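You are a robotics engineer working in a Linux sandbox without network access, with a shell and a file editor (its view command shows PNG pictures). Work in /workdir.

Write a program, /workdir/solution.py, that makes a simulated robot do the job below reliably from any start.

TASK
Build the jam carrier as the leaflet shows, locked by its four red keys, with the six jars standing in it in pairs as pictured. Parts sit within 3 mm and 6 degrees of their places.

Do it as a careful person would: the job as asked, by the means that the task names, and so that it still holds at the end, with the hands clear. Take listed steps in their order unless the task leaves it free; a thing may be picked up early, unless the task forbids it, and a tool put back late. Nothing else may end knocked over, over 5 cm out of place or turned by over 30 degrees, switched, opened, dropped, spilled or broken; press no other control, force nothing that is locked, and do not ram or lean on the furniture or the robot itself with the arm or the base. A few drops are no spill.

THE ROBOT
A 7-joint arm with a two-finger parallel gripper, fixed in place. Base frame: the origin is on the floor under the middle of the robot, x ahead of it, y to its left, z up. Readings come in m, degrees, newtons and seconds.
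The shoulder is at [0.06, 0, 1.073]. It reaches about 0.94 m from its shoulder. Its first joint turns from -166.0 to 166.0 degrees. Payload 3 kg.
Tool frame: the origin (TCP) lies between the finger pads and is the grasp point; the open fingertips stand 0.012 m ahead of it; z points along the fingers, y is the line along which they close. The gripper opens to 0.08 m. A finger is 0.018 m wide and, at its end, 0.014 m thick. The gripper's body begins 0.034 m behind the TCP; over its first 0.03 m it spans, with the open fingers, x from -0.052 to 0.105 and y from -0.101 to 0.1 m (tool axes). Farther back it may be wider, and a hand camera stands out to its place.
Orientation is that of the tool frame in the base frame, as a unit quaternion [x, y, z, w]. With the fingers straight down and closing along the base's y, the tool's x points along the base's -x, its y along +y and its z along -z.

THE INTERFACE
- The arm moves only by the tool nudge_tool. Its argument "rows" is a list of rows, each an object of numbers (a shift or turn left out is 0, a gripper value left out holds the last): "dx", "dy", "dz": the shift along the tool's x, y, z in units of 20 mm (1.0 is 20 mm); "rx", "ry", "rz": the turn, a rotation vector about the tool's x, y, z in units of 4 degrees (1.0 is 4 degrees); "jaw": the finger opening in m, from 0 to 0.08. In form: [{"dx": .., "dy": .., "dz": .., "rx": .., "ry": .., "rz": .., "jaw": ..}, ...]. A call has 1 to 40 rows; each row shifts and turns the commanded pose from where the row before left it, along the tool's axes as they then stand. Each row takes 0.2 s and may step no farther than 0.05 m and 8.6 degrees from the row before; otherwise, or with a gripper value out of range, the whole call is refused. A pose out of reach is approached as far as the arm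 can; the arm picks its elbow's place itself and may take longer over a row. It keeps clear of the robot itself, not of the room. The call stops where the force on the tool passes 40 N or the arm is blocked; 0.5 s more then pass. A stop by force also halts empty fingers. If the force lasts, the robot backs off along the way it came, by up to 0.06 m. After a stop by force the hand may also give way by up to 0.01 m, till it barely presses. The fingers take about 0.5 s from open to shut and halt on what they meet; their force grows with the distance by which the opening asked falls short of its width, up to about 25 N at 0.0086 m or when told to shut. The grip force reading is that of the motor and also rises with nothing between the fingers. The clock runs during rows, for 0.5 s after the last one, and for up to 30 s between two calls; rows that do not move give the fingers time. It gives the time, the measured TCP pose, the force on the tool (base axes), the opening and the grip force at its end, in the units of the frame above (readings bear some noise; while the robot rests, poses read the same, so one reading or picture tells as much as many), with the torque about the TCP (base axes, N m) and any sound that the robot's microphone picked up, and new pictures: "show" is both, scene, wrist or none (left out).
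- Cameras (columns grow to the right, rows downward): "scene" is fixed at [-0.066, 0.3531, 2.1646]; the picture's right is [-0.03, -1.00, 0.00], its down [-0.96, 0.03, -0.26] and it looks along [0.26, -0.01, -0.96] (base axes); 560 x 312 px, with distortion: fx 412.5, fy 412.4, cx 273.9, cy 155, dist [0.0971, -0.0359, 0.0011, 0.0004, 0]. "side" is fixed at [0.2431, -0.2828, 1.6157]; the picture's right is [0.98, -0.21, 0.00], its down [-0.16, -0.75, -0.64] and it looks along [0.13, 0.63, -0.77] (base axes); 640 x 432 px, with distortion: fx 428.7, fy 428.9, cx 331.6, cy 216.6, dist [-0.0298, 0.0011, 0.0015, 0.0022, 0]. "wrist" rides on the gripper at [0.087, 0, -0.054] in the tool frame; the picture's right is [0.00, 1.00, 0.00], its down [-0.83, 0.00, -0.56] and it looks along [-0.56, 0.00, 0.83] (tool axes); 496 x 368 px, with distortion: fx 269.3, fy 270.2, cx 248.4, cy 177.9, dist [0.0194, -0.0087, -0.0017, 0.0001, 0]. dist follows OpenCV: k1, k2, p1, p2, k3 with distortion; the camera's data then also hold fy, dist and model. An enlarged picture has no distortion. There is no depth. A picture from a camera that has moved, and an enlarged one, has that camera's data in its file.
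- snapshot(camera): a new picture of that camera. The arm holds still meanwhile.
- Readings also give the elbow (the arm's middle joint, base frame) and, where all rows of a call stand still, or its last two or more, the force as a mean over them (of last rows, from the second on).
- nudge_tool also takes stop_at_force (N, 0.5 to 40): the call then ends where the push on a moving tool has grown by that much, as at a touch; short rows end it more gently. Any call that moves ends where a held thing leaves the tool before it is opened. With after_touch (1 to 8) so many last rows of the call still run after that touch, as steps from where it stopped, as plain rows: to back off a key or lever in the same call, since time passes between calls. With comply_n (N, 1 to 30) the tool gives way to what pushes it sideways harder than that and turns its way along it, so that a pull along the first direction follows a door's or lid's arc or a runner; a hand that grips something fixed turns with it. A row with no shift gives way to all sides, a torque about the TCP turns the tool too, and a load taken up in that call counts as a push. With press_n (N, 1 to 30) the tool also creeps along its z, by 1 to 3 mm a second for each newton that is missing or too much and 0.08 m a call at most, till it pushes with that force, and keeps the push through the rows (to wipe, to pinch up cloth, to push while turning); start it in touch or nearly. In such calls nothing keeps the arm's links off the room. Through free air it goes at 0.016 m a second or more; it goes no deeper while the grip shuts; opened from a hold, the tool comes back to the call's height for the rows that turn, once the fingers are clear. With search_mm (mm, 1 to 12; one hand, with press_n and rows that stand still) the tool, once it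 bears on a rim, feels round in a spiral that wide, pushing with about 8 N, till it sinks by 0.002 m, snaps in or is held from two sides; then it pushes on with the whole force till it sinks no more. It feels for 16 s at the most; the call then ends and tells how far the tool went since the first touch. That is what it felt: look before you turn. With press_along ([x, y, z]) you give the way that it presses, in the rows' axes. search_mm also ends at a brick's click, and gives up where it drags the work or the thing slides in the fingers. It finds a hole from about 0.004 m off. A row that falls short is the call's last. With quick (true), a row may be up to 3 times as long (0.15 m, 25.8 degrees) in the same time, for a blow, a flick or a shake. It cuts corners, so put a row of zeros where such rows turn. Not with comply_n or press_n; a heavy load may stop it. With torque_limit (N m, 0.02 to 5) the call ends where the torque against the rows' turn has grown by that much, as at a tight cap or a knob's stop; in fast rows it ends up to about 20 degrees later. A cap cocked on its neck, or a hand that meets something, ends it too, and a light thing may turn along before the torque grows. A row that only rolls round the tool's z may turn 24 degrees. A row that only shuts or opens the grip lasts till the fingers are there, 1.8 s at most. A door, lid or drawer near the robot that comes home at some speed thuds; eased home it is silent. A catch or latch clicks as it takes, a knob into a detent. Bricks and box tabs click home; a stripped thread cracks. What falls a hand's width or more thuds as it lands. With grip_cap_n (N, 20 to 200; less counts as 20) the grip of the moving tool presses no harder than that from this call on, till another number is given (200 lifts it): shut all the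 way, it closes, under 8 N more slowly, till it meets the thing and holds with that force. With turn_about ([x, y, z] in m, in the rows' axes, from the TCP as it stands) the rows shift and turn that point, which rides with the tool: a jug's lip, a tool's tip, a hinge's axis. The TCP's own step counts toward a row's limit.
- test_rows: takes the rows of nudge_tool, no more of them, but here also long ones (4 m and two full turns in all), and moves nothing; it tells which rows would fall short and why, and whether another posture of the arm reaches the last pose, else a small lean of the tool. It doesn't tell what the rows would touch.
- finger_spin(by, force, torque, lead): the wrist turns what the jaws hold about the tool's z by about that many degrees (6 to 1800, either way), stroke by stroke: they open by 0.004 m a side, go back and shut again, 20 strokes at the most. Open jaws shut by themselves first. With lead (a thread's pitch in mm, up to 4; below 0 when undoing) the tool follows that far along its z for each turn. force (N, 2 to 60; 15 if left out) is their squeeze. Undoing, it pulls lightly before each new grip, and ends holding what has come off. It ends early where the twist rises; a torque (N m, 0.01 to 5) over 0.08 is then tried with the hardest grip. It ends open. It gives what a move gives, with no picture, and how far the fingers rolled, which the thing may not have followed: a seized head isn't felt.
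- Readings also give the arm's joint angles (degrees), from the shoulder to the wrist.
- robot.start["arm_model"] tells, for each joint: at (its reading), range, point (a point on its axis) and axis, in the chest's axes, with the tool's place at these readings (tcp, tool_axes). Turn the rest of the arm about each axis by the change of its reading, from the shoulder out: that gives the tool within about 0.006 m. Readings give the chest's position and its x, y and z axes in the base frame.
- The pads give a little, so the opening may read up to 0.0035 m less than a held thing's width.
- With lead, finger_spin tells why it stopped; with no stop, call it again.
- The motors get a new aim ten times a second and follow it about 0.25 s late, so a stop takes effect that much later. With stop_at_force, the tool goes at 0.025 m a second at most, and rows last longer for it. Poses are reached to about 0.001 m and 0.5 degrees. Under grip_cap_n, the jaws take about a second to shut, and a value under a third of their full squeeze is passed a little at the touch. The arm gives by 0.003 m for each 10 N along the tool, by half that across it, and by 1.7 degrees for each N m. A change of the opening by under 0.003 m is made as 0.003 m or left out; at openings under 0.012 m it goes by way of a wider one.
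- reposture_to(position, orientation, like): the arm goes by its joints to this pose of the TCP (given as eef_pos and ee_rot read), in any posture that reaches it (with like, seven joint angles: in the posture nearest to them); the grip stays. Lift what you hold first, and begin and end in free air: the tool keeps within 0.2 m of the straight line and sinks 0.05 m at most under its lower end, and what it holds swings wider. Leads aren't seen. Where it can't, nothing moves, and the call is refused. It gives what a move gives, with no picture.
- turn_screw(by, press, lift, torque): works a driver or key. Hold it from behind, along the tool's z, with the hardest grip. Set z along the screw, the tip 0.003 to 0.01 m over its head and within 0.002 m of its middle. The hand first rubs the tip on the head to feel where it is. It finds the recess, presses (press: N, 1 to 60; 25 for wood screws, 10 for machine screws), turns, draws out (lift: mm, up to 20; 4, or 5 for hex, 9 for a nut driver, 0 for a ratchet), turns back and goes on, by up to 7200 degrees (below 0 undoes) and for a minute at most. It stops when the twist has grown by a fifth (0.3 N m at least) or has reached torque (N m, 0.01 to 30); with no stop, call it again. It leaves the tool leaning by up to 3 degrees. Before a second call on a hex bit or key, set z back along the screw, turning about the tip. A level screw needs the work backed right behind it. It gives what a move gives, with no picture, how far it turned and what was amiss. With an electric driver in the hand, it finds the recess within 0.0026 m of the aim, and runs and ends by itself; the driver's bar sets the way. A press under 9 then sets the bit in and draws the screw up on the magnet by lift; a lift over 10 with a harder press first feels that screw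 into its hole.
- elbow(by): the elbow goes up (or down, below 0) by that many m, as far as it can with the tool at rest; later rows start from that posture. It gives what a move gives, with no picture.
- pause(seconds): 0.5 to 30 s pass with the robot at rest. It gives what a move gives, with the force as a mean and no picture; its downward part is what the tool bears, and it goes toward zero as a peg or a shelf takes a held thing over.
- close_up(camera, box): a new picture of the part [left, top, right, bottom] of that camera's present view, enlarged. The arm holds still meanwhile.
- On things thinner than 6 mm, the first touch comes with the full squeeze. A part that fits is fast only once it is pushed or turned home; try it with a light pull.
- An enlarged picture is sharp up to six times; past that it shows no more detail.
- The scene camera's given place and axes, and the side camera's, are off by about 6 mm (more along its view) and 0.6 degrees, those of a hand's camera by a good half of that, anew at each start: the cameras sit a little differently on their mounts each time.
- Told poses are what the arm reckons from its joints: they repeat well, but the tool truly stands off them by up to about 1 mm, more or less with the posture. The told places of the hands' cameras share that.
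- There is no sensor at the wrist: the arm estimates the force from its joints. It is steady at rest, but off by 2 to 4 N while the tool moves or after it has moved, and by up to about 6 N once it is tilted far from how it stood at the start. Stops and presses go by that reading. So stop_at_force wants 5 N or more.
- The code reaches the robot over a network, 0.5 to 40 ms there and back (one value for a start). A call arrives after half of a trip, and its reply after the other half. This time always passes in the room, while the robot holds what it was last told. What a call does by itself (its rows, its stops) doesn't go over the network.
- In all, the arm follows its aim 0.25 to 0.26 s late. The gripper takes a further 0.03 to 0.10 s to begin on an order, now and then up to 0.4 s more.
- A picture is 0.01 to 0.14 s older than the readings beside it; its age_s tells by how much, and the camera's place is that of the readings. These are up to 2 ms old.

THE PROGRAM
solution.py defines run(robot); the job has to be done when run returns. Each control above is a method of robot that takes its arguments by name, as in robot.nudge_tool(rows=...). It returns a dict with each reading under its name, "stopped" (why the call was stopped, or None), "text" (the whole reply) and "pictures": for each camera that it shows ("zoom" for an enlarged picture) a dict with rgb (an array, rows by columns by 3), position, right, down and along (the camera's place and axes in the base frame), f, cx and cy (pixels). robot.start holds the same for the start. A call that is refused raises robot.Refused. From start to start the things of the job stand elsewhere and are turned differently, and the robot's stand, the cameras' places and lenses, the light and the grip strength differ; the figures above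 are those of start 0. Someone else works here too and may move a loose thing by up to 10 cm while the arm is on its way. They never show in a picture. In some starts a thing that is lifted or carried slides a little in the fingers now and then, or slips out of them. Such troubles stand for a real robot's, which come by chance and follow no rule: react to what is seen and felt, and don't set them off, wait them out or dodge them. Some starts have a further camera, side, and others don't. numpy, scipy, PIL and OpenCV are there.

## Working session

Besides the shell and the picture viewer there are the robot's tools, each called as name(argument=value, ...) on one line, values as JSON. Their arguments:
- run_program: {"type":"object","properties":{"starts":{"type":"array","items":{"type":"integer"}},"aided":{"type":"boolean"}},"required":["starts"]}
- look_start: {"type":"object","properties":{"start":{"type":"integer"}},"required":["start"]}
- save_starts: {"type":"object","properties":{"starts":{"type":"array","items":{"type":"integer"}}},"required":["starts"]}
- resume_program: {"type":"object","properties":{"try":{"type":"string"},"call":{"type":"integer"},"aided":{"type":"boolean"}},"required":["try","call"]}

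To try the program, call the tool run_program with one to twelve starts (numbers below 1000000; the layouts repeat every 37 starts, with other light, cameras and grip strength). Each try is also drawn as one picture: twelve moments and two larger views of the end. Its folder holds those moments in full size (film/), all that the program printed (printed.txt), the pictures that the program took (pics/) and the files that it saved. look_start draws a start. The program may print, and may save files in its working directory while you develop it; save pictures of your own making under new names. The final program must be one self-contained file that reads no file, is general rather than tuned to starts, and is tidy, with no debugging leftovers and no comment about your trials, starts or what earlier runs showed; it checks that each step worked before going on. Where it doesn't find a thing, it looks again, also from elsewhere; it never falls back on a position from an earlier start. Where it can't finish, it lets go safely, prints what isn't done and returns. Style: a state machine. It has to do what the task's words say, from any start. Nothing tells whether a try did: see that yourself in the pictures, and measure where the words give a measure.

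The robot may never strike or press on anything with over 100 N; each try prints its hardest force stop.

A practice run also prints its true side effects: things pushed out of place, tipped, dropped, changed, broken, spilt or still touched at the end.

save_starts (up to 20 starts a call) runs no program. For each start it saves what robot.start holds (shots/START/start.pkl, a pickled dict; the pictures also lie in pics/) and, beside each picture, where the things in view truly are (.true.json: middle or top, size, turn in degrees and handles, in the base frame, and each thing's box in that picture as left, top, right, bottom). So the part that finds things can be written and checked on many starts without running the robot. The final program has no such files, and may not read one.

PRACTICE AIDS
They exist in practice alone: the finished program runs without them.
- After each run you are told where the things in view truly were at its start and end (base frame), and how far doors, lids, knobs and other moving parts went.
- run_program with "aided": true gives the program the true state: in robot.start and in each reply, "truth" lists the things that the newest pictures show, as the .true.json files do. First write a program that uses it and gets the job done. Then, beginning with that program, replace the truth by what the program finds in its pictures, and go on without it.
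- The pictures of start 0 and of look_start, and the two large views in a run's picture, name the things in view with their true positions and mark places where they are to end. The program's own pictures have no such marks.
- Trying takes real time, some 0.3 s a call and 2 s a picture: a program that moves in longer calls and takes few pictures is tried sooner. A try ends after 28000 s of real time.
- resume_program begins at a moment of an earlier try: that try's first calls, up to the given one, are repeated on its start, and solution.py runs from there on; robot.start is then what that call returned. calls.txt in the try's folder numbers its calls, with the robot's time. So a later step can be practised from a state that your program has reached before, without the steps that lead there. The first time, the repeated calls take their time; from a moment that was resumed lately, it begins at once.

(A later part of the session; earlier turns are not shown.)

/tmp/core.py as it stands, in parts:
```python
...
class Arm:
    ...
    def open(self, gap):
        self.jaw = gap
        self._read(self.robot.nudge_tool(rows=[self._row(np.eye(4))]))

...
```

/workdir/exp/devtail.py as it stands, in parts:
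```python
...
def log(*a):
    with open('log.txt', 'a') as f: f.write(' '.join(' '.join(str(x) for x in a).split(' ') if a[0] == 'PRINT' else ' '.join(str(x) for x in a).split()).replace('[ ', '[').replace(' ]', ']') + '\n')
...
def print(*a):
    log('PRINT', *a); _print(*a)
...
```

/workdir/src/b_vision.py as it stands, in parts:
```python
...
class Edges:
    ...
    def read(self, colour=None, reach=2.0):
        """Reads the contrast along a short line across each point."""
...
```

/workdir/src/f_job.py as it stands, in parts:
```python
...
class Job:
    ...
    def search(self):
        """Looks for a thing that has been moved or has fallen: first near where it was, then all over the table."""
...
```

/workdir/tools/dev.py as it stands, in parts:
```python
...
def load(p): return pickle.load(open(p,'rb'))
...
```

```bash
cd /workdir && awk '/== hang_side/{f=1} f' runs/021_start4/log.txt | cut -c1-170 | head -150 | grep -v "^== \(lift\|carry\|bring\|release\|withdraw\|recover\|grip\)"
```

```text
== hang_side side call 378 t 518.7 cpu 97 mb 291 q [29. 24. 1. 112. -0. 44. -84.]
fit see_held SIDE [121] six [0. 0.2 -0.7 0. 0. -0.1] sup 0.86 n 155
fit see_carrier group [121] six [0.5 -0.1 0.5 0.1 0. -0.] sup 0.83 n 315
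fit see_held SIDE [122] six [0. -0.1 -0.2 0.2 -0. 0.1] sup 0.91 n 156
fit see_carrier group [122] six [-0.2 -0.5 0.5 -0. 0.1 -0.1] sup 0.86 n 280
fit see_held SIDE [123] six [-0. 0.1 -0.1 -0.1 0. -0.1] sup 0.85 n 153
fit see_carrier group [123] six [0.5 0.1 1.1 -0.1 0.1 0.2] sup 0.83 n 224
move go True err [-0.7 -0.5 0.2] ang 0.34 F [-2. -1.6 0.3] gap 8.1 part-seat [-0.9 -0.4 24. 0.2 0.3 0.]
move go True err [0.1 -0.3 0.2] ang 0.33 F [-0.3 -0.6 2.3] gap 8.1 part-seat [0.1 -0.2 18.7 0.3 -0.1 -0.1]
move push True err [0.2 -0.5 2.6] ang 0.25 F [-1.7 -0.4 5.8] gap 8.1 part-seat [0.3 -0.4 2.7 0.2 -0.1 0.]
fit see_held SIDE [124] six [-0. 0. 0.4 0.1 0.1 -0.1] sup 0.81 n 149
fit see_carrier group [124] six [-0. -0.6 0.4 -0. 0.1 0.1] sup 0.90 n 173
expect 3.1 of 2.5 [0.3 0.3 2.9 0.1 -0.1 0.1]
TROUBLE the side does not go in call 387 pic 124
move back_off True err [-0.2 0.2 -0.] ang 0.20 F [-0.6 -1.1 -1.9] gap 8.1 part-seat [-0. 0.5 27.9 0.2 -0. -0.1]
fit see_held SIDE [125] six [-0. -0.2 -0. 0.2 -0.3 0.2] sup 0.89 n 155
== hang_side side call 391 t 533.3 cpu 98 mb 291 q [27. 24. 3. 111. -1. 45. -83.]
fit see_held SIDE [126] six [0.1 -0.1 0.1 0. 0.1 0.1] sup 0.90 n 153
fit see_carrier group [126] six [-0.1 0.1 0.6 0.1 0. -0.] sup 0.81 n 322
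fit see_held SIDE [127] six [-0.1 0.1 -0.1 -0.1 0.1 -0.1] sup 0.82 n 154
fit see_carrier group [127] six [-0.3 -0.4 1.8 -0.1 0. 0.] sup 0.83 n 254
fit see_held SIDE [128] six [0.1 0.1 -0.1 -0.2 0.1 0.] sup 0.83 n 153
fit see_carrier group [128] six [0.6 0.6 0.2 -0. 0.1 0.1] sup 0.86 n 216
move go True err [-0.5 -0.2 -0.4] ang 0.34 F [-1.3 0.1 0.6] gap 8.1 part-seat [-0.6 0.1 23.6 0.3 0.1 0.2]
move go True err [-0.4 -0.5 0.1] ang 0.39 F [-1.6 -0.6 1.4] gap 8.1 part-seat [-0.5 -0.2 18.6 0.3 0.1 0.3]
STOP nudge_tool stopped in row 7: the force on the tool changed by as much as was asked; the commanded pose now lies on the row's line, as far along as the tool got | clo
move push False err [-0.6 -0.4 3.2] ang 0.39 F [-1.6 0.1 3.4] gap 8.1 part-seat [-0.7 -0.1 3.2 0.3 0.1 0.3]
fit see_held SIDE [129] six [-0.1 -0.1 0.7 0. -0. -0.1] sup 0.78 n 149
fit see_carrier group [129] six [-0.3 -0.6 0.6 -0. 0.1 0.3] sup 0.88 n 174
expect 2.2 of 2.5 [0.1 0.4 2. 0.2 0.1 0.]
== verify side call 404 t 547.0 cpu 99 mb 291 q [28. 24. 2. 112. -1. 45. -84.]
fit see_carrier group [131, 132, 130] six [0.2 -0.3 0. 0. -0.2 0.1] sup 0.80 n 309
fit measure SIDE [131, 132, 130] six [0.5 0.7 -0.2 0.1 -0.1 0.1] sup 0.81 n 365
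RESULT side True [0.5 0.7 -0.2 0.1 -0.1 0.1] sup 0.81 n 365
== choose left 12 call 409 t 555.0 cpu 100 mb 291 q [33. 9. -5. 122. 1. 50. -46.]
== locate side call 409 t 555.0 cpu 100 mb 291 q [33. 9. -5. 122. 1. 50. -46.]
fit sight SIDE [134] six [2.7 -0.3 0.4 -0.1 0.2 -0.] sup 0.87 n 92
fit sight SIDE [134, 135] six [-1.6 0.1 0.8 0.1 0.1 -0.] sup 0.87 n 209
move grip True err [-0.1 -0.1 -0.6] ang 0.20 F [-0. -1.3 1.7] gap 22.0
closed 8.1 F [0.9 0.3 1.8]
fit see_held SIDE [136] six [0.2 0.1 -0.5 -0.1 0.3 0.1] sup 0.94 n 156
== hang_side side call 427 t 577.0 cpu 101 mb 291 q [34. 48. -0. 71. -0. 61. 100.]
fit see_held SIDE [137] six [0.2 0.1 -1.2 0.5 -0.2 0.2] sup 0.90 n 154
fit see_carrier group [137] six [0.2 1.1 0.5 0. -0. -0.] sup 0.81 n 351
fit see_held SIDE [138] six [0.2 0. -0.5 0.3 -0. 0.] sup 0.92 n 153
fit see_carrier group [138] six [-0. -0.8 0.7 -0. 0. -0.2] sup 0.82 n 256
fit see_held SIDE [139] six [-0. 0.1 -0.3 -0. 0.1 -0.] sup 0.86 n 154
fit see_carrier group [139] six [-0. 0.3 0.9 0. -0. 0.1] sup 0.84 n 194
move go True err [-0.5 0. -0.2] ang 0.39 F [-1.3 -1.5 0.2] gap 8.1 part-seat [-0.3 -0.1 23.6 -0.1 -0.4 0.]
move go True err [-0.3 -0.6 0.] ang 0.39 F [-0.8 -1.6 0.5] gap 8.1 part-seat [-0. -0.7 18.3 -0.1 -0.4 0.]
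move push True err [-0. -0.1 1.9] ang 0.31 F [-1.7 -1.4 3.6] gap 8.1 part-seat [0.2 -0.1 1.8 -0. -0.3 0.]
fit see_held SIDE [140] six [-0.1 -0.1 0.3 -0. -0.1 0.] sup 0.81 n 126
fit see_carrier group [140] six [0.1 0.3 0.4 0.1 -0.1 0.1] sup 0.90 n 169
expect 2.5 of 2.5 [-0.1 -0.3 2.1 -0.1 -0.2 -0.1]
TROUBLE the side does not go in call 436 pic 140
move back_off True err [-0.4 0.2 0.5] ang 0.11 F [0.9 0.7 -0.9] gap 8.1 part-seat [-0.4 -0.2 27.5 -0.2 -0.3 -0.1]
fit see_held SIDE [141] six [0.2 0.1 -0.7 -0. -0.2 0.] sup 0.90 n 153
== hang_side side call 440 t 591.8 cpu 102 mb 291 q [34. 47. -0. 73. 0. 59. 99.]
fit see_held SIDE [142] six [-0. 0.1 -0.3 0. -0.1 -0.1] sup 0.89 n 154
fit see_carrier group [142] six [-0.2 -0.7 0.9 -0.1 -0. 0.1] sup 0.80 n 326
fit see_held SIDE [143] six [0. 0. 0.2 0. 0.1 -0.1] sup 0.88 n 154
fit see_carrier group [143] six [0. 0.5 0.7 -0. -0. -0.1] sup 0.81 n 236
fit see_held SIDE [144] six [0. -0. 0. -0. 0. 0.] sup 0.87 n 152
fit see_carrier group [144] six [-0.1 -0.2 0.5 0.1 -0. -0.] sup 0.85 n 195
move go True err [-0.4 0.1 0.2] ang 0.19 F [0.3 -0.3 1.1] gap 8.1 part-seat [-0.3 -0. 24.1 -0.1 -0.1 0.]
move go True err [0.1 0.3 0.5] ang 0.19 F [-0.1 -2.6 0.3] gap 8.1 part-seat [0.1 0.2 18.9 -0.1 -0.1 0.]
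move push True err [0.4 -0.3 3.] ang 0.19 F [-0.2 -0.1 4.1] gap 8.1 part-seat [0.4 -0.4 2.9 -0.1 -0.1 0.]
fit see_held SIDE [145] six [-0.2 -0.1 0.7 -0.1 0. -0.] sup 0.82 n 128
fit see_carrier group [145] six [0.3 0.3 0.4 0.1 -0.1 0.1] sup 0.91 n 169
expect 2.6 of 2.5 [-0.1 -0.6 2.3 -0.2 -0.1 -0.1]
TROUBLE the side does not go in call 449 pic 145
move back_off True err [-0.1 0.5 0.1] ang 0.00 F [-0.8 -1.4 -0.5] gap 8.1 part-seat [-0.2 -0.1 27.4 -0.2 -0.1 -0.1]
fit see_held SIDE [146] six [0.1 0.1 -0.5 0. -0.1 0.1] sup 0.90 n 154
== hang_side side call 453 t 605.5 cpu 103 mb 291 q [35. 47. -1. 73. 1. 59. 99.]
fit see_held SIDE [147] six [0.1 -0.1 0.2 0.1 0.2 0.] sup 0.90 n 153
fit see_carrier group [147] six [-0. -0.6 0.9 -0.1 -0. 0.1] sup 0.79 n 324
fit see_held SIDE [148] six [-0. 0.1 -0.4 -0. -0.1 -0.1] sup 0.89 n 155
fit see_carrier group [148] six [0.1 0.1 1.1 -0. -0. -0.1] sup 0.84 n 240
fit see_held SIDE [149] six [0. 0. -0.1 -0. -0.1 0.] sup 0.87 n 153
fit see_carrier group [149] six [-0.1 0.7 0.5 0.1 -0. 0.] sup 0.85 n 196
move go True err [-0.1 0. 0.] ang 0.17 F [-2.1 -1.2 0.9] gap 8.1 part-seat [-0. -0. 24. -0.1 -0. -0.1]
move go True err [0.6 -0.2 0.2] ang 0.17 F [-2.1 -0.9 0.3] gap 8.1 part-seat [0.6 -0.2 18.7 -0.1 -0. -0.1]
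move push True err [0.5 0.1 3.2] ang 0.17 F [-0.1 1.2 5.] gap 8.1 part-seat [0.5 0. 3.2 -0.1 -0. -0.1]
fit see_held SIDE [150] six [-0.1 -0.1 0.4 0. 0.1 0.] sup 0.83 n 128
fit see_carrier group [150] six [0.1 0.4 0.4 0. -0.1 0.] sup 0.90 n 164
expect 3.0 of 2.5 [0.4 -0.2 2.9 -0.1 -0. -0.2]
TROUBLE the side does not go in call 462 pic 150
move back_off True err [-0.3 -0.1 -0.1] ang 0.00 F [-0.6 -1.6 -0.1] gap 8.1 part-seat [0.2 -0.2 27.8 -0.1 -0. -0.2]
== put_away side call 464 t 618.4 cpu 104 mb 291 q [35. 47. -2. 73. 1. 59. 99.]
== slot_in side call 465 t 625.9 cpu 105 mb 291 q [40. 31. 37. 112. -26. 46. -39.]
fit see_held SIDE [151] six [0.2 0.2 -0.3 -0.1 -0.2 -0.] sup 0.92 n 154
fit sight SIDE_RACK [151] six [-0.5 -0.6 0.2 -0.3 0.4 0.3] sup 0.63 n 351
fit see_held SIDE [152] six [0. 0. -0.3 0. 0. -0.] sup 0.95 n 153
fit sight SIDE_RACK [151, 152] six [-0.1 0.3 0.1 0.4 0.3 -0.] sup 0.64 n 741
fit see_held SIDE [153] six [0. -0. 0.1 0. -0.1 0.] sup 0.93 n 154
fit sight SIDE_RACK [151, 152, 153] six [-1. 0.1 -0.3 0.4 -0.2 -0.] sup 0.61 n 1203
move go True err [0.2 -0.9 0.9] ang 0.20 F [-1. -2.1 2.] gap 8.1
move go True err [1. 0.3 -0.3] ang 0.27 F [-0.6 -0.1 0.1] gap 8.1
STOP nudge_tool stopped in row 5: the force on the tool changed by as much as was asked; the commanded pose now lies on the row's line, as far along as the tool got | clo
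move push False err [-0.2 -0.7 4.7] ang 0.20 F [-2.2 -0.1 2.1] gap 8.1
fit see_held SIDE [154] six [-0. 0. 0. 0. 0.4 -0.1] sup 0.88 n 145
expect 5.1 of 5.0 [-0.3 -0.7 4.5 0. 0.3 -0.]
TROUBLE the side does not go in call 475 pic 154
move back_off True err [-0.2 -0.5 -0.2] ang 0.00 F [0.2 -1.1 -1.9] gap 8.1
fit see_held SIDE [155] six [0.1 0. -0.7 -0. 0.1 0.] sup 0.92 n 153
== slot_in side call 480 t 645.5 cpu 106 mb 291 q [73. 26. 2. 114. -0. 41. -56.]
fit see_held SIDE [156] six [-0.1 -0.1 0.7 0.1 -0.1 0.] sup 0.90 n 155
fit sight SIDE_RACK [156] six [0.3 0. -0. -0.2 0.1 0.2] sup 0.71 n 362
fit see_held SIDE [157] six [0.1 0.1 -0.3 -0.1 -0. 0.] sup 0.95 n 153
fit sight SIDE_RACK [156, 157] six [0.4 0.1 0.5 0.2 -0. 0.] sup 0.67 n 768
fit see_held SIDE [158] six [0. -0. -0. -0.1 0. 0.] sup 0.94 n 153
fit sight SIDE_RACK [156, 157, 158] six [0.2 0. -0.2 -0. -0. -0.1] sup 0.62 n 1247
move go True err [-0.1 -0.5 0.2] ang 0.25 F [-1.7 -1.1 1.3] gap 8.1
move go True err [-0.4 -0.5 -0.6] ang 0.24 F [-2.3 -0.6 1.2] gap 8.1
STOP nudge_tool stopped in row 5: the force on the tool changed by as much as was asked; the commanded pose now lies on the row's line, as far along as the tool got | clo
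move push False err [-0. -0.6 5.] ang 0.24 F [0.1 -0.7 1.4] gap 8.1
fit see_held SIDE [159] six [-0. -0. 0.2 0. 0.2 -0.1] sup 0.87 n 148
expect 4.9 of 5.0 [-0.1 -0.7 4.7 0.1 0.1 -0.1]
== verify side call 494 t 663.0 cpu 107 mb 291 q [70. 25. 5. 114. -2. 41. -54.]
fit sight SIDE [160] six [0.8 -0.7 1.4 0.1 0. -0.] sup 0.89 n 177
== choose left 12 call 494 t 663.0 cpu 107 mb 291 q [70. 25. 5. 114. -2. 41. -54.]
== locate side call 494 t 663.0 cpu 107 mb 291 q [70. 25. 5. 114. -2. 41. -54.]
fit sight SIDE [162] six [-0.8 -0. -0.1 0. 0.1 0.] sup 0.93 n 94
fit sight SIDE [162, 163] six [0.6 0.1 0.4 0.2 0.4 -0.] sup 0.90 n 203
move grip True err [0.5 -0.8 0.2] ang 0.34 F [-0.2 0.4 1.1] gap 22.0
closed 8.1 F [0.6 -1. 0.3]
fit see_held SIDE [164] six [0.8 0.4 -1.5 0.3 0. 0.3] sup 0.94 n 153
```

```bash
cd /workdir && cat > /tmp/tab.py <<'E'
import pickle,glob,re,numpy as np,os
np.set_printoptions(precision=2,suppress=True,linewidth=200)
for d in sorted(glob.glob('runs/01[89]_*')+glob.glob('runs/021_*')):
    fs=sorted(glob.glob(d+'/state_0*.pkl'))
    if not fs: continue
    s=pickle.load(open(fs[0],'rb'))
    L=open(d+'/log.txt').read().split('\n')
    z=[float(re.search(r'six \[(.*?)\]',l).group(1).split()[2]) for l in L if l.startswith('fit see_carrier')]
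    zs=[float(re.search(r'six \[(.*?)\]',l).group(1).split()[2]) for l in L if l.startswith('fit sight')]
    sd=[float(re.search(r'err \[(.*?)\]',l).group(1).split()[2]) for l in L if l.startswith('move set_down')]
    en=[float(re.search(r'part-seat \[(.*?)\]',l).group(1).split()[2]) for l in L if l.startswith('move go') and re.search(r'part-seat \[-?4[5-9]',l)]
    print(d[5:].ljust(12),'sh %.1f'%(s['start']['chest position'][2]*1000),'table %.1f'%(s['table']),'carrier z %.2f'%np.mean(z or [0]),'sight z %.2f'%np.mean(zs or [0]),'setdown',np.array(sd)[:6],'end',en[:2])
E
python /tmp/tab.py
```

```text
018_start0   sh 1073.1 table 739.1 carrier z 0.60 sight z 0.13 setdown [ 1.9 -0.5] end [1.3, 1.6]
018_start11  sh 1072.9 table 739.6 carrier z 0.00 sight z -0.03 setdown [] end []
018_start12  sh 1073.0 table 739.1 carrier z 0.56 sight z 0.01 setdown [ 1.4  1.6 -0. ] end [1.1, 0.8]
018_start2   sh 1073.0 table 739.3 carrier z 1.13 sight z 0.10 setdown [ 1.9  1.9  1.4 -0.3  1.3] end [1.8, 1.7]
018_start3   sh 1073.0 table 739.7 carrier z 0.00 sight z 0.22 setdown [1.5] end []
018_start5   sh 1072.7 table 740.3 carrier z 0.00 sight z 0.08 setdown [] end []
018_start8   sh 1073.1 table 740.1 carrier z 0.00 sight z -0.03 setdown [] end []
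019_start0   sh 1073.1 table 739.3 carrier z 0.62 sight z 0.08 setdown [ 1.4 -0.5  0.1] end [0.5, 2.6]
019_start1   sh 1073.0 table 740.0 carrier z 0.37 sight z -0.15 setdown [1.1 1.1 0.5 0.3 0.9] end [1.6, 1.1]
019_start12  sh 1073.0 table 739.2 carrier z 0.75 sight z -0.08 setdown [ 1.5  1.5  0.5 -0.2 -0.4 -0.3] end [1.5, 0.7]
019_start17  sh 1072.9 table 740.1 carrier z -0.17 sight z 0.84 setdown [1.] end [0.4]
019_start4   sh 1073.0 table 740.1 carrier z 0.33 sight z 0.02 setdown [ 0.8  1.   0.5  1.  -0.1 -0.7] end [17.6, 16.9]
019_start6   sh 1072.7 table 740.1 carrier z 0.45 sight z -0.10 setdown [1.2] end [0.8, 1.2]
019_start9   sh 1072.9 table 739.6 carrier z 0.05 sight z -0.12 setdown [] end [-0.1, 0.7]
021_start12  sh 1073.0 table 739.4 carrier z -0.20 sight z 0.37 setdown [1. 1.] end []
021_start13  sh 1072.9 table 739.4 carrier z 0.40 sight z -0.23 setdown [1.  0.9 1. ] end []
021_start17  sh 1072.9 table 739.5 carrier z 0.60 sight z 0.28 setdown [1.7] end []
021_start19  sh 1072.9 table 740.2 carrier z -0.19 sight z 0.07 setdown [1.1 2.8] end [0.7]
021_start2   sh 1073.0 table 739.5 carrier z -0.07 sight z 0.45 setdown [2.  1.8] end [1.1]
021_start4   sh 1073.0 table 739.2 carrier z 0.62 sight z 0.37 setdown [1.8 1.8 1.6 1.9 1.8 1.7] end [1.2, 1.1]
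021_start5   sh 1072.7 table 739.8 carrier z 0.16 sight z 0.12 setdown [1.2] end [0.7, 0.2]
```

```bash
cd /workdir && cat src/b_vision.py
```

```text
# ---------------------------------------------------------------- pictures

# Ranges of hue (degrees) and saturation in the plane of log(red / green) and log(blue / green), the table being grey.
HUES = dict(wood=[(-81, -47, 0.2, 0.9)], brown=[(-52, -22, 0.17, 0.7)], green=[(-168, -124, 0.22, 9)],
            red=[(-14, 10, 0.45, 9)], purple=[(30, 74, 0.22, 9)], yellow=[(-98, -73, 0.36, 9), (-80, -50, 0.8, 9)])


def ramp(value, width):
    return np.clip(0.5 + value / width, 0, 1)


class Picture:
    """A picture without distortion, with the camera's pose and the hand's parts that are in front."""

    def __init__(self, data, tool, mount, in_front=(), grey=(0, 0)):
        rgb = np.ascontiguousarray(data['rgb'])
        self.f = np.array([data['f'], data.get('fy', data['f'])], float)
        self.c = np.array([data['cx'], data['cy']], float)
        self.size = np.array(rgb.shape[1::-1])
        if np.any(data.get('dist', 0)):
            K = np.array([[self.f[0], 0, self.c[0]], [0, self.f[1], self.c[1]], [0, 0, 1]])
            maps = cv2.initUndistortRectifyMap(K, np.array(data['dist'], float), None, K, rgb.shape[1::-1], cv2.CV_32F)
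            rgb = cv2.remap(rgb, *maps, cv2.INTER_CUBIC, borderMode=cv2.BORDER_REPLICATE)
        self.rgb = cv2.GaussianBlur(rgb.astype(np.float32), (0, 0), 0.6)
        self.tool, self.camera = tool, tool @ mount
        self.in_front, self.grey = list(in_front), grey
        self.maps = {}

    def project(self, points):
        v = (points - self.camera[:3, 3]) @ self.camera[:3, :3]
        return v[..., :2] / np.maximum(v[..., 2:], 1.0) * self.f + self.c

    def shows(self, pixels, border=2):
        return ((pixels > border) & (pixels < self.size - 1 - border)).all(-1)

    def ray(self, pixels):
        return unit(np.concatenate([(pixels - self.c) / self.f, np.ones(np.shape(pixels)[:-1] + (1,))], -1)
                    @ self.camera[:3, :3].T)

    def chroma(self):
        light = np.log(cv2.GaussianBlur(self.rgb, (0, 0), 0.6).clip(0) + 6)
        return light[..., [0, 2]] - light[..., [1]] - np.float32(self.grey)

    def colour(self, name):
        """How much each pixel is of that colour, from 0 to 1."""
        if name not in self.maps:
            chroma = self.chroma()
            hue, saturation = heading(chroma.transpose(2, 0, 1)), np.linalg.norm(chroma, axis=2)
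            light = self.rgb.max(2)
            if name == 'paper':
                share = ramp(0.2 - saturation, 0.08) * ramp(light / np.median(light[saturation < 0.1]) - 1.17, 0.12)
            else:
                share = np.max([ramp(np.minimum(hue - low, high - hue), 6)
                                * ramp(np.minimum(saturation - least, most - saturation), 0.1)
                                for low, high, least, most in HUES[name]], 0)
            self.maps[name] = share.astype(np.float32)
        return self.maps[name]

    def coloured(self, shape, T, colour, others):
        """For each point of a shape that should be in plain view, how much it is of that colour."""
        points, eye = apply(T, shape.skin), self.camera[:3, 3]
        points = points[(((shape.normals @ T[:3, :3].T) * unit(eye - points)).sum(1) > 0.3) & self.shows(self.project(points), 6)]
        points = points[~hidden_by(others + self.in_front, points, eye)]
        return sample(self.colour(colour), self.project(points)) if len(points) else np.empty(0)

    def silhouette(self, bodies, grow=0):
        mask = np.zeros(self.size[::-1], np.uint8)
        for shape, T in bodies:
            for prism in shape.prisms:
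                low, high = (self.project(apply(T, prism.lift(prism.a, h))) for h in (prism.low, prism.high))
                ahead = prism.following
                faces = [low[prism.outer], high[prism.outer]] + list(np.stack([low, low[ahead], high[ahead], high], 1))
                for face in faces:
                    cv2.fillPoly(mask, [np.clip(face * 8, -8e4, 8e4).astype(np.int32)], 1, shift=3)
        return cv2.dilate(mask, np.ones((2 * grow + 1,) * 2, np.uint8)) > 0

    def edge_distance(self, colour):
        """For each of eight directions, how many pixels it is to the nearest such edge beside that colour."""
        if ('edges', colour) not in self.maps:
            light = np.log(cv2.GaussianBlur(self.rgb, (0, 0), 0.8).clip(0) + 25) * 1000
            gu, gv = cv2.Sobel(light, -1, 1, 0), cv2.Sobel(light, -1, 0, 1)
            best = np.hypot(gu, gv).argmax(2)[..., None]
            gu, gv = (np.take_along_axis(g, best, 2)[..., 0] for g in (gu, gv))
            edge = cv2.Canny(gu.astype(np.int16), gv.astype(np.int16), 130, 260, L2gradient=True) > 0
            if colour is not None:
                edge &= cv2.dilate(self.colour(colour), np.ones((5, 5))) > 0.4
            turn = np.degrees(np.arctan2(gv, gu))
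            self.maps['edges', colour] = np.stack([
                cv2.distanceTransform((~(edge & (np.abs(wrap(turn - 22.5 * k, 180)) < 26))).astype(np.uint8),
                                      cv2.DIST_L2, 3) for k in range(8)]).clip(0, 255).round().astype(np.uint8)
        return self.maps['edges', colour]


def sample(image, pixels):
    flat = pixels.reshape(-1, 2).astype(np.float32)
    padded = np.resize(flat, (-(-len(flat) // 1000), 1000, 2))
    values = cv2.remap(image, padded, None, cv2.INTER_LINEAR, borderMode=cv2.BORDER_REPLICATE)
    return values.reshape((-1,) + image.shape[2:])[:len(flat)].reshape(pixels.shape[:-1] + image.shape[2:])


class Edges:
    """The points on a shape's edges that a picture should show."""

    def __init__(self, picture, shape, T, others=(), spacing=4.0):
        self.picture = picture
        eye = apply(inv(T), picture.camera[:3, 3])
        rim = shape.rim
        view = unit(eye - rim[:, :3])
        first, second = (view * rim[:, 6:9]).sum(1), (view * rim[:, 9:12]).sum(1)
        outline = (first > 0) != (second > 0)
        keep = outline | ((first > 0) & (second > 0) & (rim[:, 12] == 0))
        keep &= picture.shows(picture.project(apply(T, rim[:, :3])), 4)
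        rim, outline = rim[keep], outline[keep]
        points = apply(T, rim[:, :3])
        step = picture.project(apply(T, rim[:, :3] + rim[:, 3:6] * shape.pitch)) - picture.project(points)
        run = np.floor(np.cumsum(np.minimum(np.linalg.norm(step, axis=1), spacing)) / spacing)
        keep = np.diff(run, prepend=-1) > 0
        keep[keep] = ~shape.hides(rim[keep, :3] + 0.2 * (rim[keep, 6:9] + rim[keep, 9:12]), eye)
        rim, outline, step = rim[keep], outline[keep], step[keep]
        out, across = rim[:, 6:9] + rim[:, 9:12], np.cross(rim[:, 3:6], eye - rim[:, :3])
        bulge = unit(np.where(outline[:, None], across * (across * out).sum(1, keepdims=True), out))
        rim[:, :3] += rim[:, 13:] * (bulge - 2 * out / (out * out).sum(1, keepdims=True))
        points = apply(T, rim[:, :3])
        pixels = picture.project(points)
        normal = unit(step[:, ::-1] * (1, -1))
        outward = picture.project(apply(T, rim[:, :3] + rim[:, 6:9] + rim[:, 9:12])) - pixels
        normal *= np.where((normal * outward).sum(1) < 0, -1, 1)[:, None]
        depth = np.linalg.norm(points - picture.camera[:3, 3], axis=1)
        keep = np.ones(len(points), bool)
        for side in (-2.5, 2.5):
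            beside = picture.camera[:3, 3] + picture.ray(pixels + side * normal) * (depth - 1.5)[:, None]
            keep &= ~hidden_by(list(others) + picture.in_front, beside, picture.camera[:3, 3])
        self.local, self.outline = rim[keep, :3], outline[keep]
        self.pixels, self.normal, self.scale = pixels[keep], normal[keep], picture.f[0] / depth[keep]
        self.count = int(keep.sum())

    def read(self, colour=None, reach=2.0):
        """Reads the contrast along a short line across each point."""
        half = int(np.clip(reach * np.median(self.scale), 4, 30))
        self.offsets = np.arange(-half - 1, half + 1.1, 0.5)
        line = self.pixels[:, None] + self.normal[:, None] * self.offsets[:, None]
        along = self.normal[:, None, ::-1] * (1, -1)
        profile = sum(sample(self.picture.rgb, line + k * along) for k in (-1.2, 0, 1.2)) / 3
        self.change = change = np.linalg.norm(profile[:, 4:] - profile[:, :-4], axis=2)
        contrast = change / (np.linalg.norm(profile[:, 4:] + profile[:, :-4], axis=2) / 2 + 40)
        self.offsets, line = self.offsets[2:-2], line[:, 2:-2]
        self.strength = contrast ** 2 / (contrast ** 2 + 0.06 ** 2) * self.picture.shows(line)
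        if colour is not None:
            own = self.picture.colour(colour)
            self.strength *= 0.25 + 0.75 * np.maximum(sample(own, line - 1.5 * self.normal[:, None]),
                                                      sample(own, line - 3.0 * self.normal[:, None]))
        self.strength[:, [0, -1]] = 0
        self.strength[:, 1:-1] *= (change[:, 1:-1] >= change[:, :-2]) & (change[:, 1:-1] > change[:, 2:])
        return self

    def predicted(self, T):
        return ((self.picture.project(apply(T, self.local)) - self.pixels) * self.normal).sum(1)

    def match(self, predicted, spread):
        """The offset of the likeliest edge near each predicted offset, and how much it counts."""
        miss = (self.offsets - predicted[:, None]) / (spread * np.hypot(self.scale, 1.5))[:, None]
        merit = self.strength * np.exp(-0.5 * miss ** 2)
        rows, best = np.arange(self.count), np.clip(merit.argmax(1), 1, len(self.offsets) - 2)
        a, b, c = (self.change[rows, best + k] for k in (-1, 0, 1))
        return self.offsets[best] + 0.25 * np.clip((a - c) / np.minimum(a - 2 * b + c, -1e-6), -1, 1), merit[rows, best]

    def nearness(self, poses, colour, blur):
        """For each pose, how well the points lie on like edges of the picture."""
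        pixels = self.picture.project(self.local @ poses[:, :3, :3].transpose(0, 2, 1) + poses[:, None, :3, 3])
        u, v = np.clip(pixels + 0.5, 0, self.picture.size - 1).astype(int).transpose(2, 0, 1)
        direction = np.round(heading(self.normal.T) / 22.5).astype(int) % 8
        distance = self.picture.edge_distance(colour)[direction, v, u] / np.hypot(blur * self.scale, 0.9)
        return (np.exp(-0.5 * distance ** 2) * np.where(self.outline, 1.0, 0.5)).sum(1)


def slopes(predict, size=6):
    base = predict(np.zeros(size))
    return base, np.stack([(predict(0.01 * e) - base) / 0.01 for e in np.eye(size)], 1)


class Fit:
    """A shape's pose from its edges in some pictures.

    The first guess is trusted to within `slack`: three shifts and three turns in the axes of `frame`.
    `support` tells what share of the outline was found, and `latest` what share in the last picture.
    """

    def __init__(self, shape, guess, pictures, slack, frame=None, others=(), colour=None):
        self.shape, self.pictures, self.others, self.colour = shape, pictures, others, colour
        self.frame = guess @ shift(*shape.middle) if frame is None else frame
        self.within = inv(self.frame) @ guess
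        self.slack = np.array(slack, float)
        self.six = np.zeros(6)
        self.support, self.latest, self.seen = 0.0, 0.0, 0
        self._scan()
        for spreads in ((1.0, 0.8, 0.6), (0.6, 0.45, 0.45)):
            edges = [e.read(colour) for e in self._edges(4.0)]
            for spread in spreads if edges else ():
                self._refine(edges, spread)

    @property
    def pose(self):
        return self._at(self.six)

    def _at(self, six):
        return self.frame @ motion(six) @ self.within

    def _edges(self, spacing):
        edges = [Edges(p, self.shape, self.pose, self.others, spacing) for p in self.pictures]
        return [e for e in edges if e.count > 3]

    def _scan(self):
        """Tries many poses within the slack, in ever smaller clouds round the best."""
        random = np.random.default_rng(0)
        lever = np.r_[1, 1, 1, np.full(3, np.radians(self.shape.radius))]
        width = np.max(self.slack * lever)
        leaders = np.zeros((1, 6))
        while width > 0.6:
            edges = self._edges(4.0)
            total = sum(e.count for e in edges)
            if not edges:
                return
            if total > 240:
                edges = self._edges(total / 50)
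            count = 2000 if len(leaders) == 1 else 900
            cloud = random.normal(size=(count, 6)) * np.minimum(self.slack, width / lever)
            trials = np.vstack([leaders, np.resize(leaders, (count, 6)) + cloud])
            width /= 3
            poses = self._at(trials)
            score = sum(e.nearness(poses, self.colour, width) for e in edges) / sum(e.count for e in edges)
            score -= 0.004 * ((trials / self.slack) ** 2).sum(1)
            leaders = []
            while len(leaders) < 20 and score.max() > -np.inf:
                leaders.append(trials[score.argmax()])
                score[np.linalg.norm((trials - leaders[-1]) * lever, axis=1) < 1.5 * width] = -np.inf
            self.six = leaders[0]

    def _refine(self, edges, spread):
        H, g = np.diag(self.slack ** -2.0), -self.six / self.slack ** 2
        merits = []
        for e in edges:
            predicted, J = slopes(lambda d: e.predicted(self._at(self.six + d)))
            found, merit = e.match(predicted, spread)
            weight = merit / (0.8 ** 2 + (0.5 * e.scale) ** 2)
            H, g = H + J.T @ (J * weight[:, None]), g + J.T @ (weight * (found - predicted))
            merits.append(merit[e.outline])
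        self.six = self.six + np.linalg.solve(H, g)
        self.latest = merits[-1].sum() / max(len(merits[-1]), 1)
        merits = np.concatenate(merits)
        self.support, self.seen = merits.sum() / max(len(merits), 1), len(merits)


class Search:
    """Looks for a shape of some colour anywhere on a round patch of the table.

    `known` lists the things found so far as shape, pose and colour: what they cover tells nothing.
    """

    def __init__(self, pictures, colour, known, middle, radius):
        self.pictures, self.colour, self.middle, self.radius = pictures, colour, np.asarray(middle, float), radius
        self.known = [(shape, T) for shape, T, _ in known]
        self.random = np.random.default_rng(0)
        self.evidence = []
        for p in pictures:
            own = p.colour(colour)
            blind = p.silhouette(p.in_front + [(s, T) for s, T, c in known if c in (colour, 'paper')], 2)
            blind |= p.silhouette(self.known) & (own < 0.5)
            blind[[0, -1]] = blind[:, [0, -1]] = True
            self.evidence.append((2 * own - 1) * ~blind)

    def _seeds(self, heights):
        """For each height over the table, a place where the colour shows if it is that high; none if it shows nowhere."""
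        rays = [(p.camera[:3, 3], p.ray(np.argwhere(evidence > 0.3)[:, ::-1])) for p, evidence in zip(self.pictures, self.evidence)]
        rays = np.vstack([np.c_[np.broadcast_to(eye, ways.shape), ways][ways[:, 2] < -0.05] for eye, ways in rays])

        def at(rows, height):
            return rows[:, :3] + rows[:, 3:] * ((self.middle[2] + height - rows[:, 2]) / rows[:, 5])[:, None]

        rays = rays[np.linalg.norm((at(rays, heights.mean()) - self.middle)[:, :2], axis=1) < self.radius]
        return at(self.random.choice(rays, len(heights)), heights) if len(rays) else []

    def _overlap(self, points, normals, trials):
        """For each trial pose: the area in the colour less the area outside it."""
        turns, places = trials[:, :3, :3].transpose(0, 2, 1).astype(np.float32), trials[:, :3, 3].astype(np.float32)
        points, normals = points.astype(np.float32) @ turns + places[:, None], normals.astype(np.float32) @ turns
        score = np.zeros(len(trials))
        for p, evidence in zip(self.pictures, self.evidence):
            facing = (normals @ unit(p.camera[:3, 3] - places)[..., None])[..., 0].clip(0)
            score += (sample(evidence, p.project(points)) * facing).sum(1)
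        possible = (np.linalg.norm((places - self.middle)[:, :2], axis=1) < self.radius) & (points[..., 2].min(1) > self.middle[2] - 3)
        return np.where(possible, score, -np.inf)

    def guesses(self, shape, rest, period, most, tumbled):
        """The likeliest poses of the shape resting so on the table or, if tumbled, tilted from that and lying on anything."""
        random, count = self.random, 4000 if tumbled else 1500
        chosen = random.permutation(len(shape.skin))[:150]
        points, normals = shape.skin[chosen] - shape.middle, shape.normals[chosen]
        seeds = self._seeds(apply(rest, shape.middle)[2] + tumbled * random.exponential(30, count))
        if not len(seeds):
            return []
        trials = motion(np.c_[seeds, np.zeros((count, 2)), random.uniform(0, period, count)])
        trials = trials @ motion(tumbled * random.normal(size=(count, 6)) * (0, 0, 0, 20, 20, 0)) @ pose(rest[:3, :3])
        for share in (0.3, 0.2, 0.15, 0.1, 0.08, 0.05, 0.04, 0.02) if tumbled else (0.3, 0.15, 0.08, 0.04, 0.02):
            width, angle = share * shape.radius, np.degrees(share)
            leaders = self._distinct(trials, self._overlap(points, normals, trials), 0.8 * width, shape.radius, 6 * most + 6)
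            if not len(leaders):
                return []
            steps = motion(random.normal(size=(count // 3, 6)) * random.uniform(0.2, 1, (count // 3, 1))
                           * (width, width, tumbled * width, 2 * tumbled * angle, 2 * tumbled * angle, angle))
            trials = np.resize(leaders, steps.shape)
            trials[:, :3, :3], trials[:, :3, 3] = steps[:, :3, :3] @ trials[:, :3, :3], trials[:, :3, 3] + steps[:, :3, 3]
            trials = np.vstack([leaders, trials])
        leaders = self._distinct(trials, self._overlap(points, normals, trials), 0.3 * shape.radius, shape.radius, most)
        return [T @ shift(*-shape.middle) for T in leaders]

    @staticmethod
    def _distinct(trials, score, gap, lever, most):
        score, best = score.copy(), []
        while len(best) < most and score.max() > -np.inf:
            best.append(trials[score.argmax()])
            score[np.linalg.norm((trials - best[-1]) * np.r_[np.full(3, 0.7 * lever), 1], axis=(1, 2)) < gap] = -np.inf
        return np.array(best)

    def fill(self, shape, T):
        """How well the colour fills the shape's picture and ends at its outline."""
        inside, outside = [], []
        for p, evidence in zip(self.pictures, self.evidence):
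            mask = p.silhouette([(shape, T)]).astype(np.uint8)
            inside.append(evidence[cv2.erode(mask, np.ones((3, 3))) > 0])
            outside.append(evidence[cv2.dilate(mask, np.ones((9, 9))) > cv2.dilate(mask, np.ones((3, 3)))])
        inside, outside = np.concatenate(inside), np.concatenate(outside)
        return (inside > 0).sum() / ((inside != 0).sum() + 20) - (outside > 0).sum() / ((outside != 0).sum() + 20)

    def best(self, shape, rests, period, most, tumbled=False):
        """Fits of the likeliest poses; each has a `merit` from 0 to 1."""
        loose = 2 + 0.04 * shape.radius
        turn = min(np.degrees(loose / shape.radius), 8)
        slack = (loose, loose, loose, 8, 8, turn) if tumbled else (loose, loose, 0.5, 0.2, 0.2, turn)
        fits = []
        for guess in [g for rest in rests for g in self.guesses(shape, rest, period, most, tumbled)]:
            fit = Fit(shape, guess, self.pictures, slack, shift(*apply(guess, shape.middle)), self.known, self.colour)
            fit.merit = (fit.support + self.fill(shape, fit.pose)) / 2
            fits.append(fit)
        return fits
```

```bash
cd /workdir && grep -A2 -h "== grip bar" runs/018_start*/log.txt runs/019_start*/log.txt | grep -v "^--" | cut -c1-260 | head -40; python tools/show.py runs/021_start4 205 206 207 208 211 212 c3
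```

```text
== grip bar call 627 t 1088.6 q [-61. 14. 7. 155. 54. 20. -146.]
move grip True err [-0.5 -0.8 0.1] ang 0.11 F [-0.8 1.8 1.7] gap 39.7
== lift bar call 629 t 1091.5 q [-63. 19. 9. 153. 60. 17. -151.]
== grip bar call 659 t 1142.1 q [-30. 29. -12. 104. 10. 48. 70.]
move grip True err [-0.2 -0.6 -0.4] ang 0.08 F [-0.6 -0.4 1.] gap 37.0
== push_bar bar call 661 t 1145.0 q [-31. 31. -11. 105. 11. 45. 70.]
== grip bar call 546 t 719.0 cpu 71 mb 289 q [42. 17. 16. 151. 60. 15. -132.]
move grip True err [0. -0.4 -0.3] ang 0.27 F [0.7 -0.3 2.6] gap 33.5
== lift bar call 548 t 721.6 cpu 71 mb 289 q [40. 23. 18. 148. 64. 12. -138.]
== grip bar call 578 t 765.4 cpu 73 mb 289 q [55. 26. -8. 109. 8. 46. 68.]
move grip True err [0.4 0.5 0.1] ang 0.17 F [0.2 -0.1 1.8] gap 33.8
== push_bar bar call 580 t 768.0 cpu 73 mb 289 q [55. 28. -8. 109. 8. 43. 68.]
== grip bar call 580 t 768.7 cpu 74 mb 296 q [37. 74. -1. 43. 21. 66. -102.]
move grip True err [0.6 -0. -0.5] ang 0.28 F [-0.5 0.6 1.2] gap 34.0
== lift bar call 582 t 771.3 cpu 74 mb 296 q [36. 78. -1. 39. 21. 66. -102.]
== grip bar call 610 t 810.6 cpu 75 mb 296 q [49. 16. -4. 124. 1. 40. -99.]
move grip True err [0.6 -0.6 0.8] ang 0.25 F [0.1 0.5 2.7] gap 34.0
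== push_bar bar call 612 t 813.2 cpu 75 mb 296 q [49. 19. -4. 124. 1. 37. -99.]
== grip bar call 593 t 782.6 cpu 78 mb 291 q [112. 41. -43. 127. 20. 30. 94.]
move grip True err [0.3 0.1 0.5] ang 0.36 F [-1.4 -0.2 0.7] gap 33.4
== lift bar call 595 t 785.1 cpu 78 mb 291 q [110. 44. -40. 126. 22. 27. 94.]
== grip bar call 622 t 813.1 cpu 80 mb 291 q [52. 27. 5. 131. 38. 27. -124.]
move grip True err [0.3 -0.3 0.5] ang 0.14 F [-1.1 0.2 -0.1] gap 34.2
== lift bar call 624 t 815.7 cpu 80 mb 291 q [51. 31. 6. 130. 39. 24. -126.]
== grip bar call 679 t 890.9 cpu 85 mb 291 q [43. 59. -24. 77. 4. 47. 87.]
move grip True err [0.4 0.3 -0.4] ang 0.15 F [-2.3 -0.4 -0.1] gap 34.6
== lift bar call 681 t 893.3 cpu 85 mb 291 q [43. 62. -24. 76. 4. 45. 88.]
== grip bar call 725 t 954.4 cpu 88 mb 291 q [27. 52. -2. 87. -26. 34. 76.]
move grip True err [-0.2 0.1 -0.2] ang 0.28 F [-2.3 0.1 -0.5] gap 34.6
== lift bar call 727 t 956.8 cpu 88 mb 291 q [28. 55. -2. 86. -26. 32. 77.]
== grip bar call 76 t 144.0 cpu 49 mb 293 q [16. 33. 24. 123. -5. 42. -144.]
move grip True err [0.1 0.5 -0.2] ang 0.15 F [-1.5 -1. -0.] gap 33.5
== lift bar call 78 t 146.6 cpu 49 mb 293 q [17. 36. 23. 122. -6. 40. -143.]
== grip bar call 840 t 1149.9 cpu 181 mb 293 q [16. 63. 5. 64. 16. 57. -104.]
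move grip True err [0. -0.2 -0.4] ang 0.23 F [-0.2 0.5 -0.2] gap 34.1
== lift bar call 842 t 1152.5 cpu 181 mb 293 q [16. 66. 4. 62. 17. 55. -106.]
== grip bar call 873 t 1196.9 cpu 183 mb 293 q [62. 23. -20. 114. 14. 45. 60.]
move grip True err [0.7 0.2 -0.3] ang 0.19 F [-0.8 -1.8 2.] gap 34.1
== push_bar bar call 875 t 1199.5 cpu 183 mb 293 q [63. 26. -21. 114. 16. 42. 58.]
== grip bar call 550 t 711.4 cpu 67 mb 290 q [65. 16. 5. 151. 91. 11. -135.]
```

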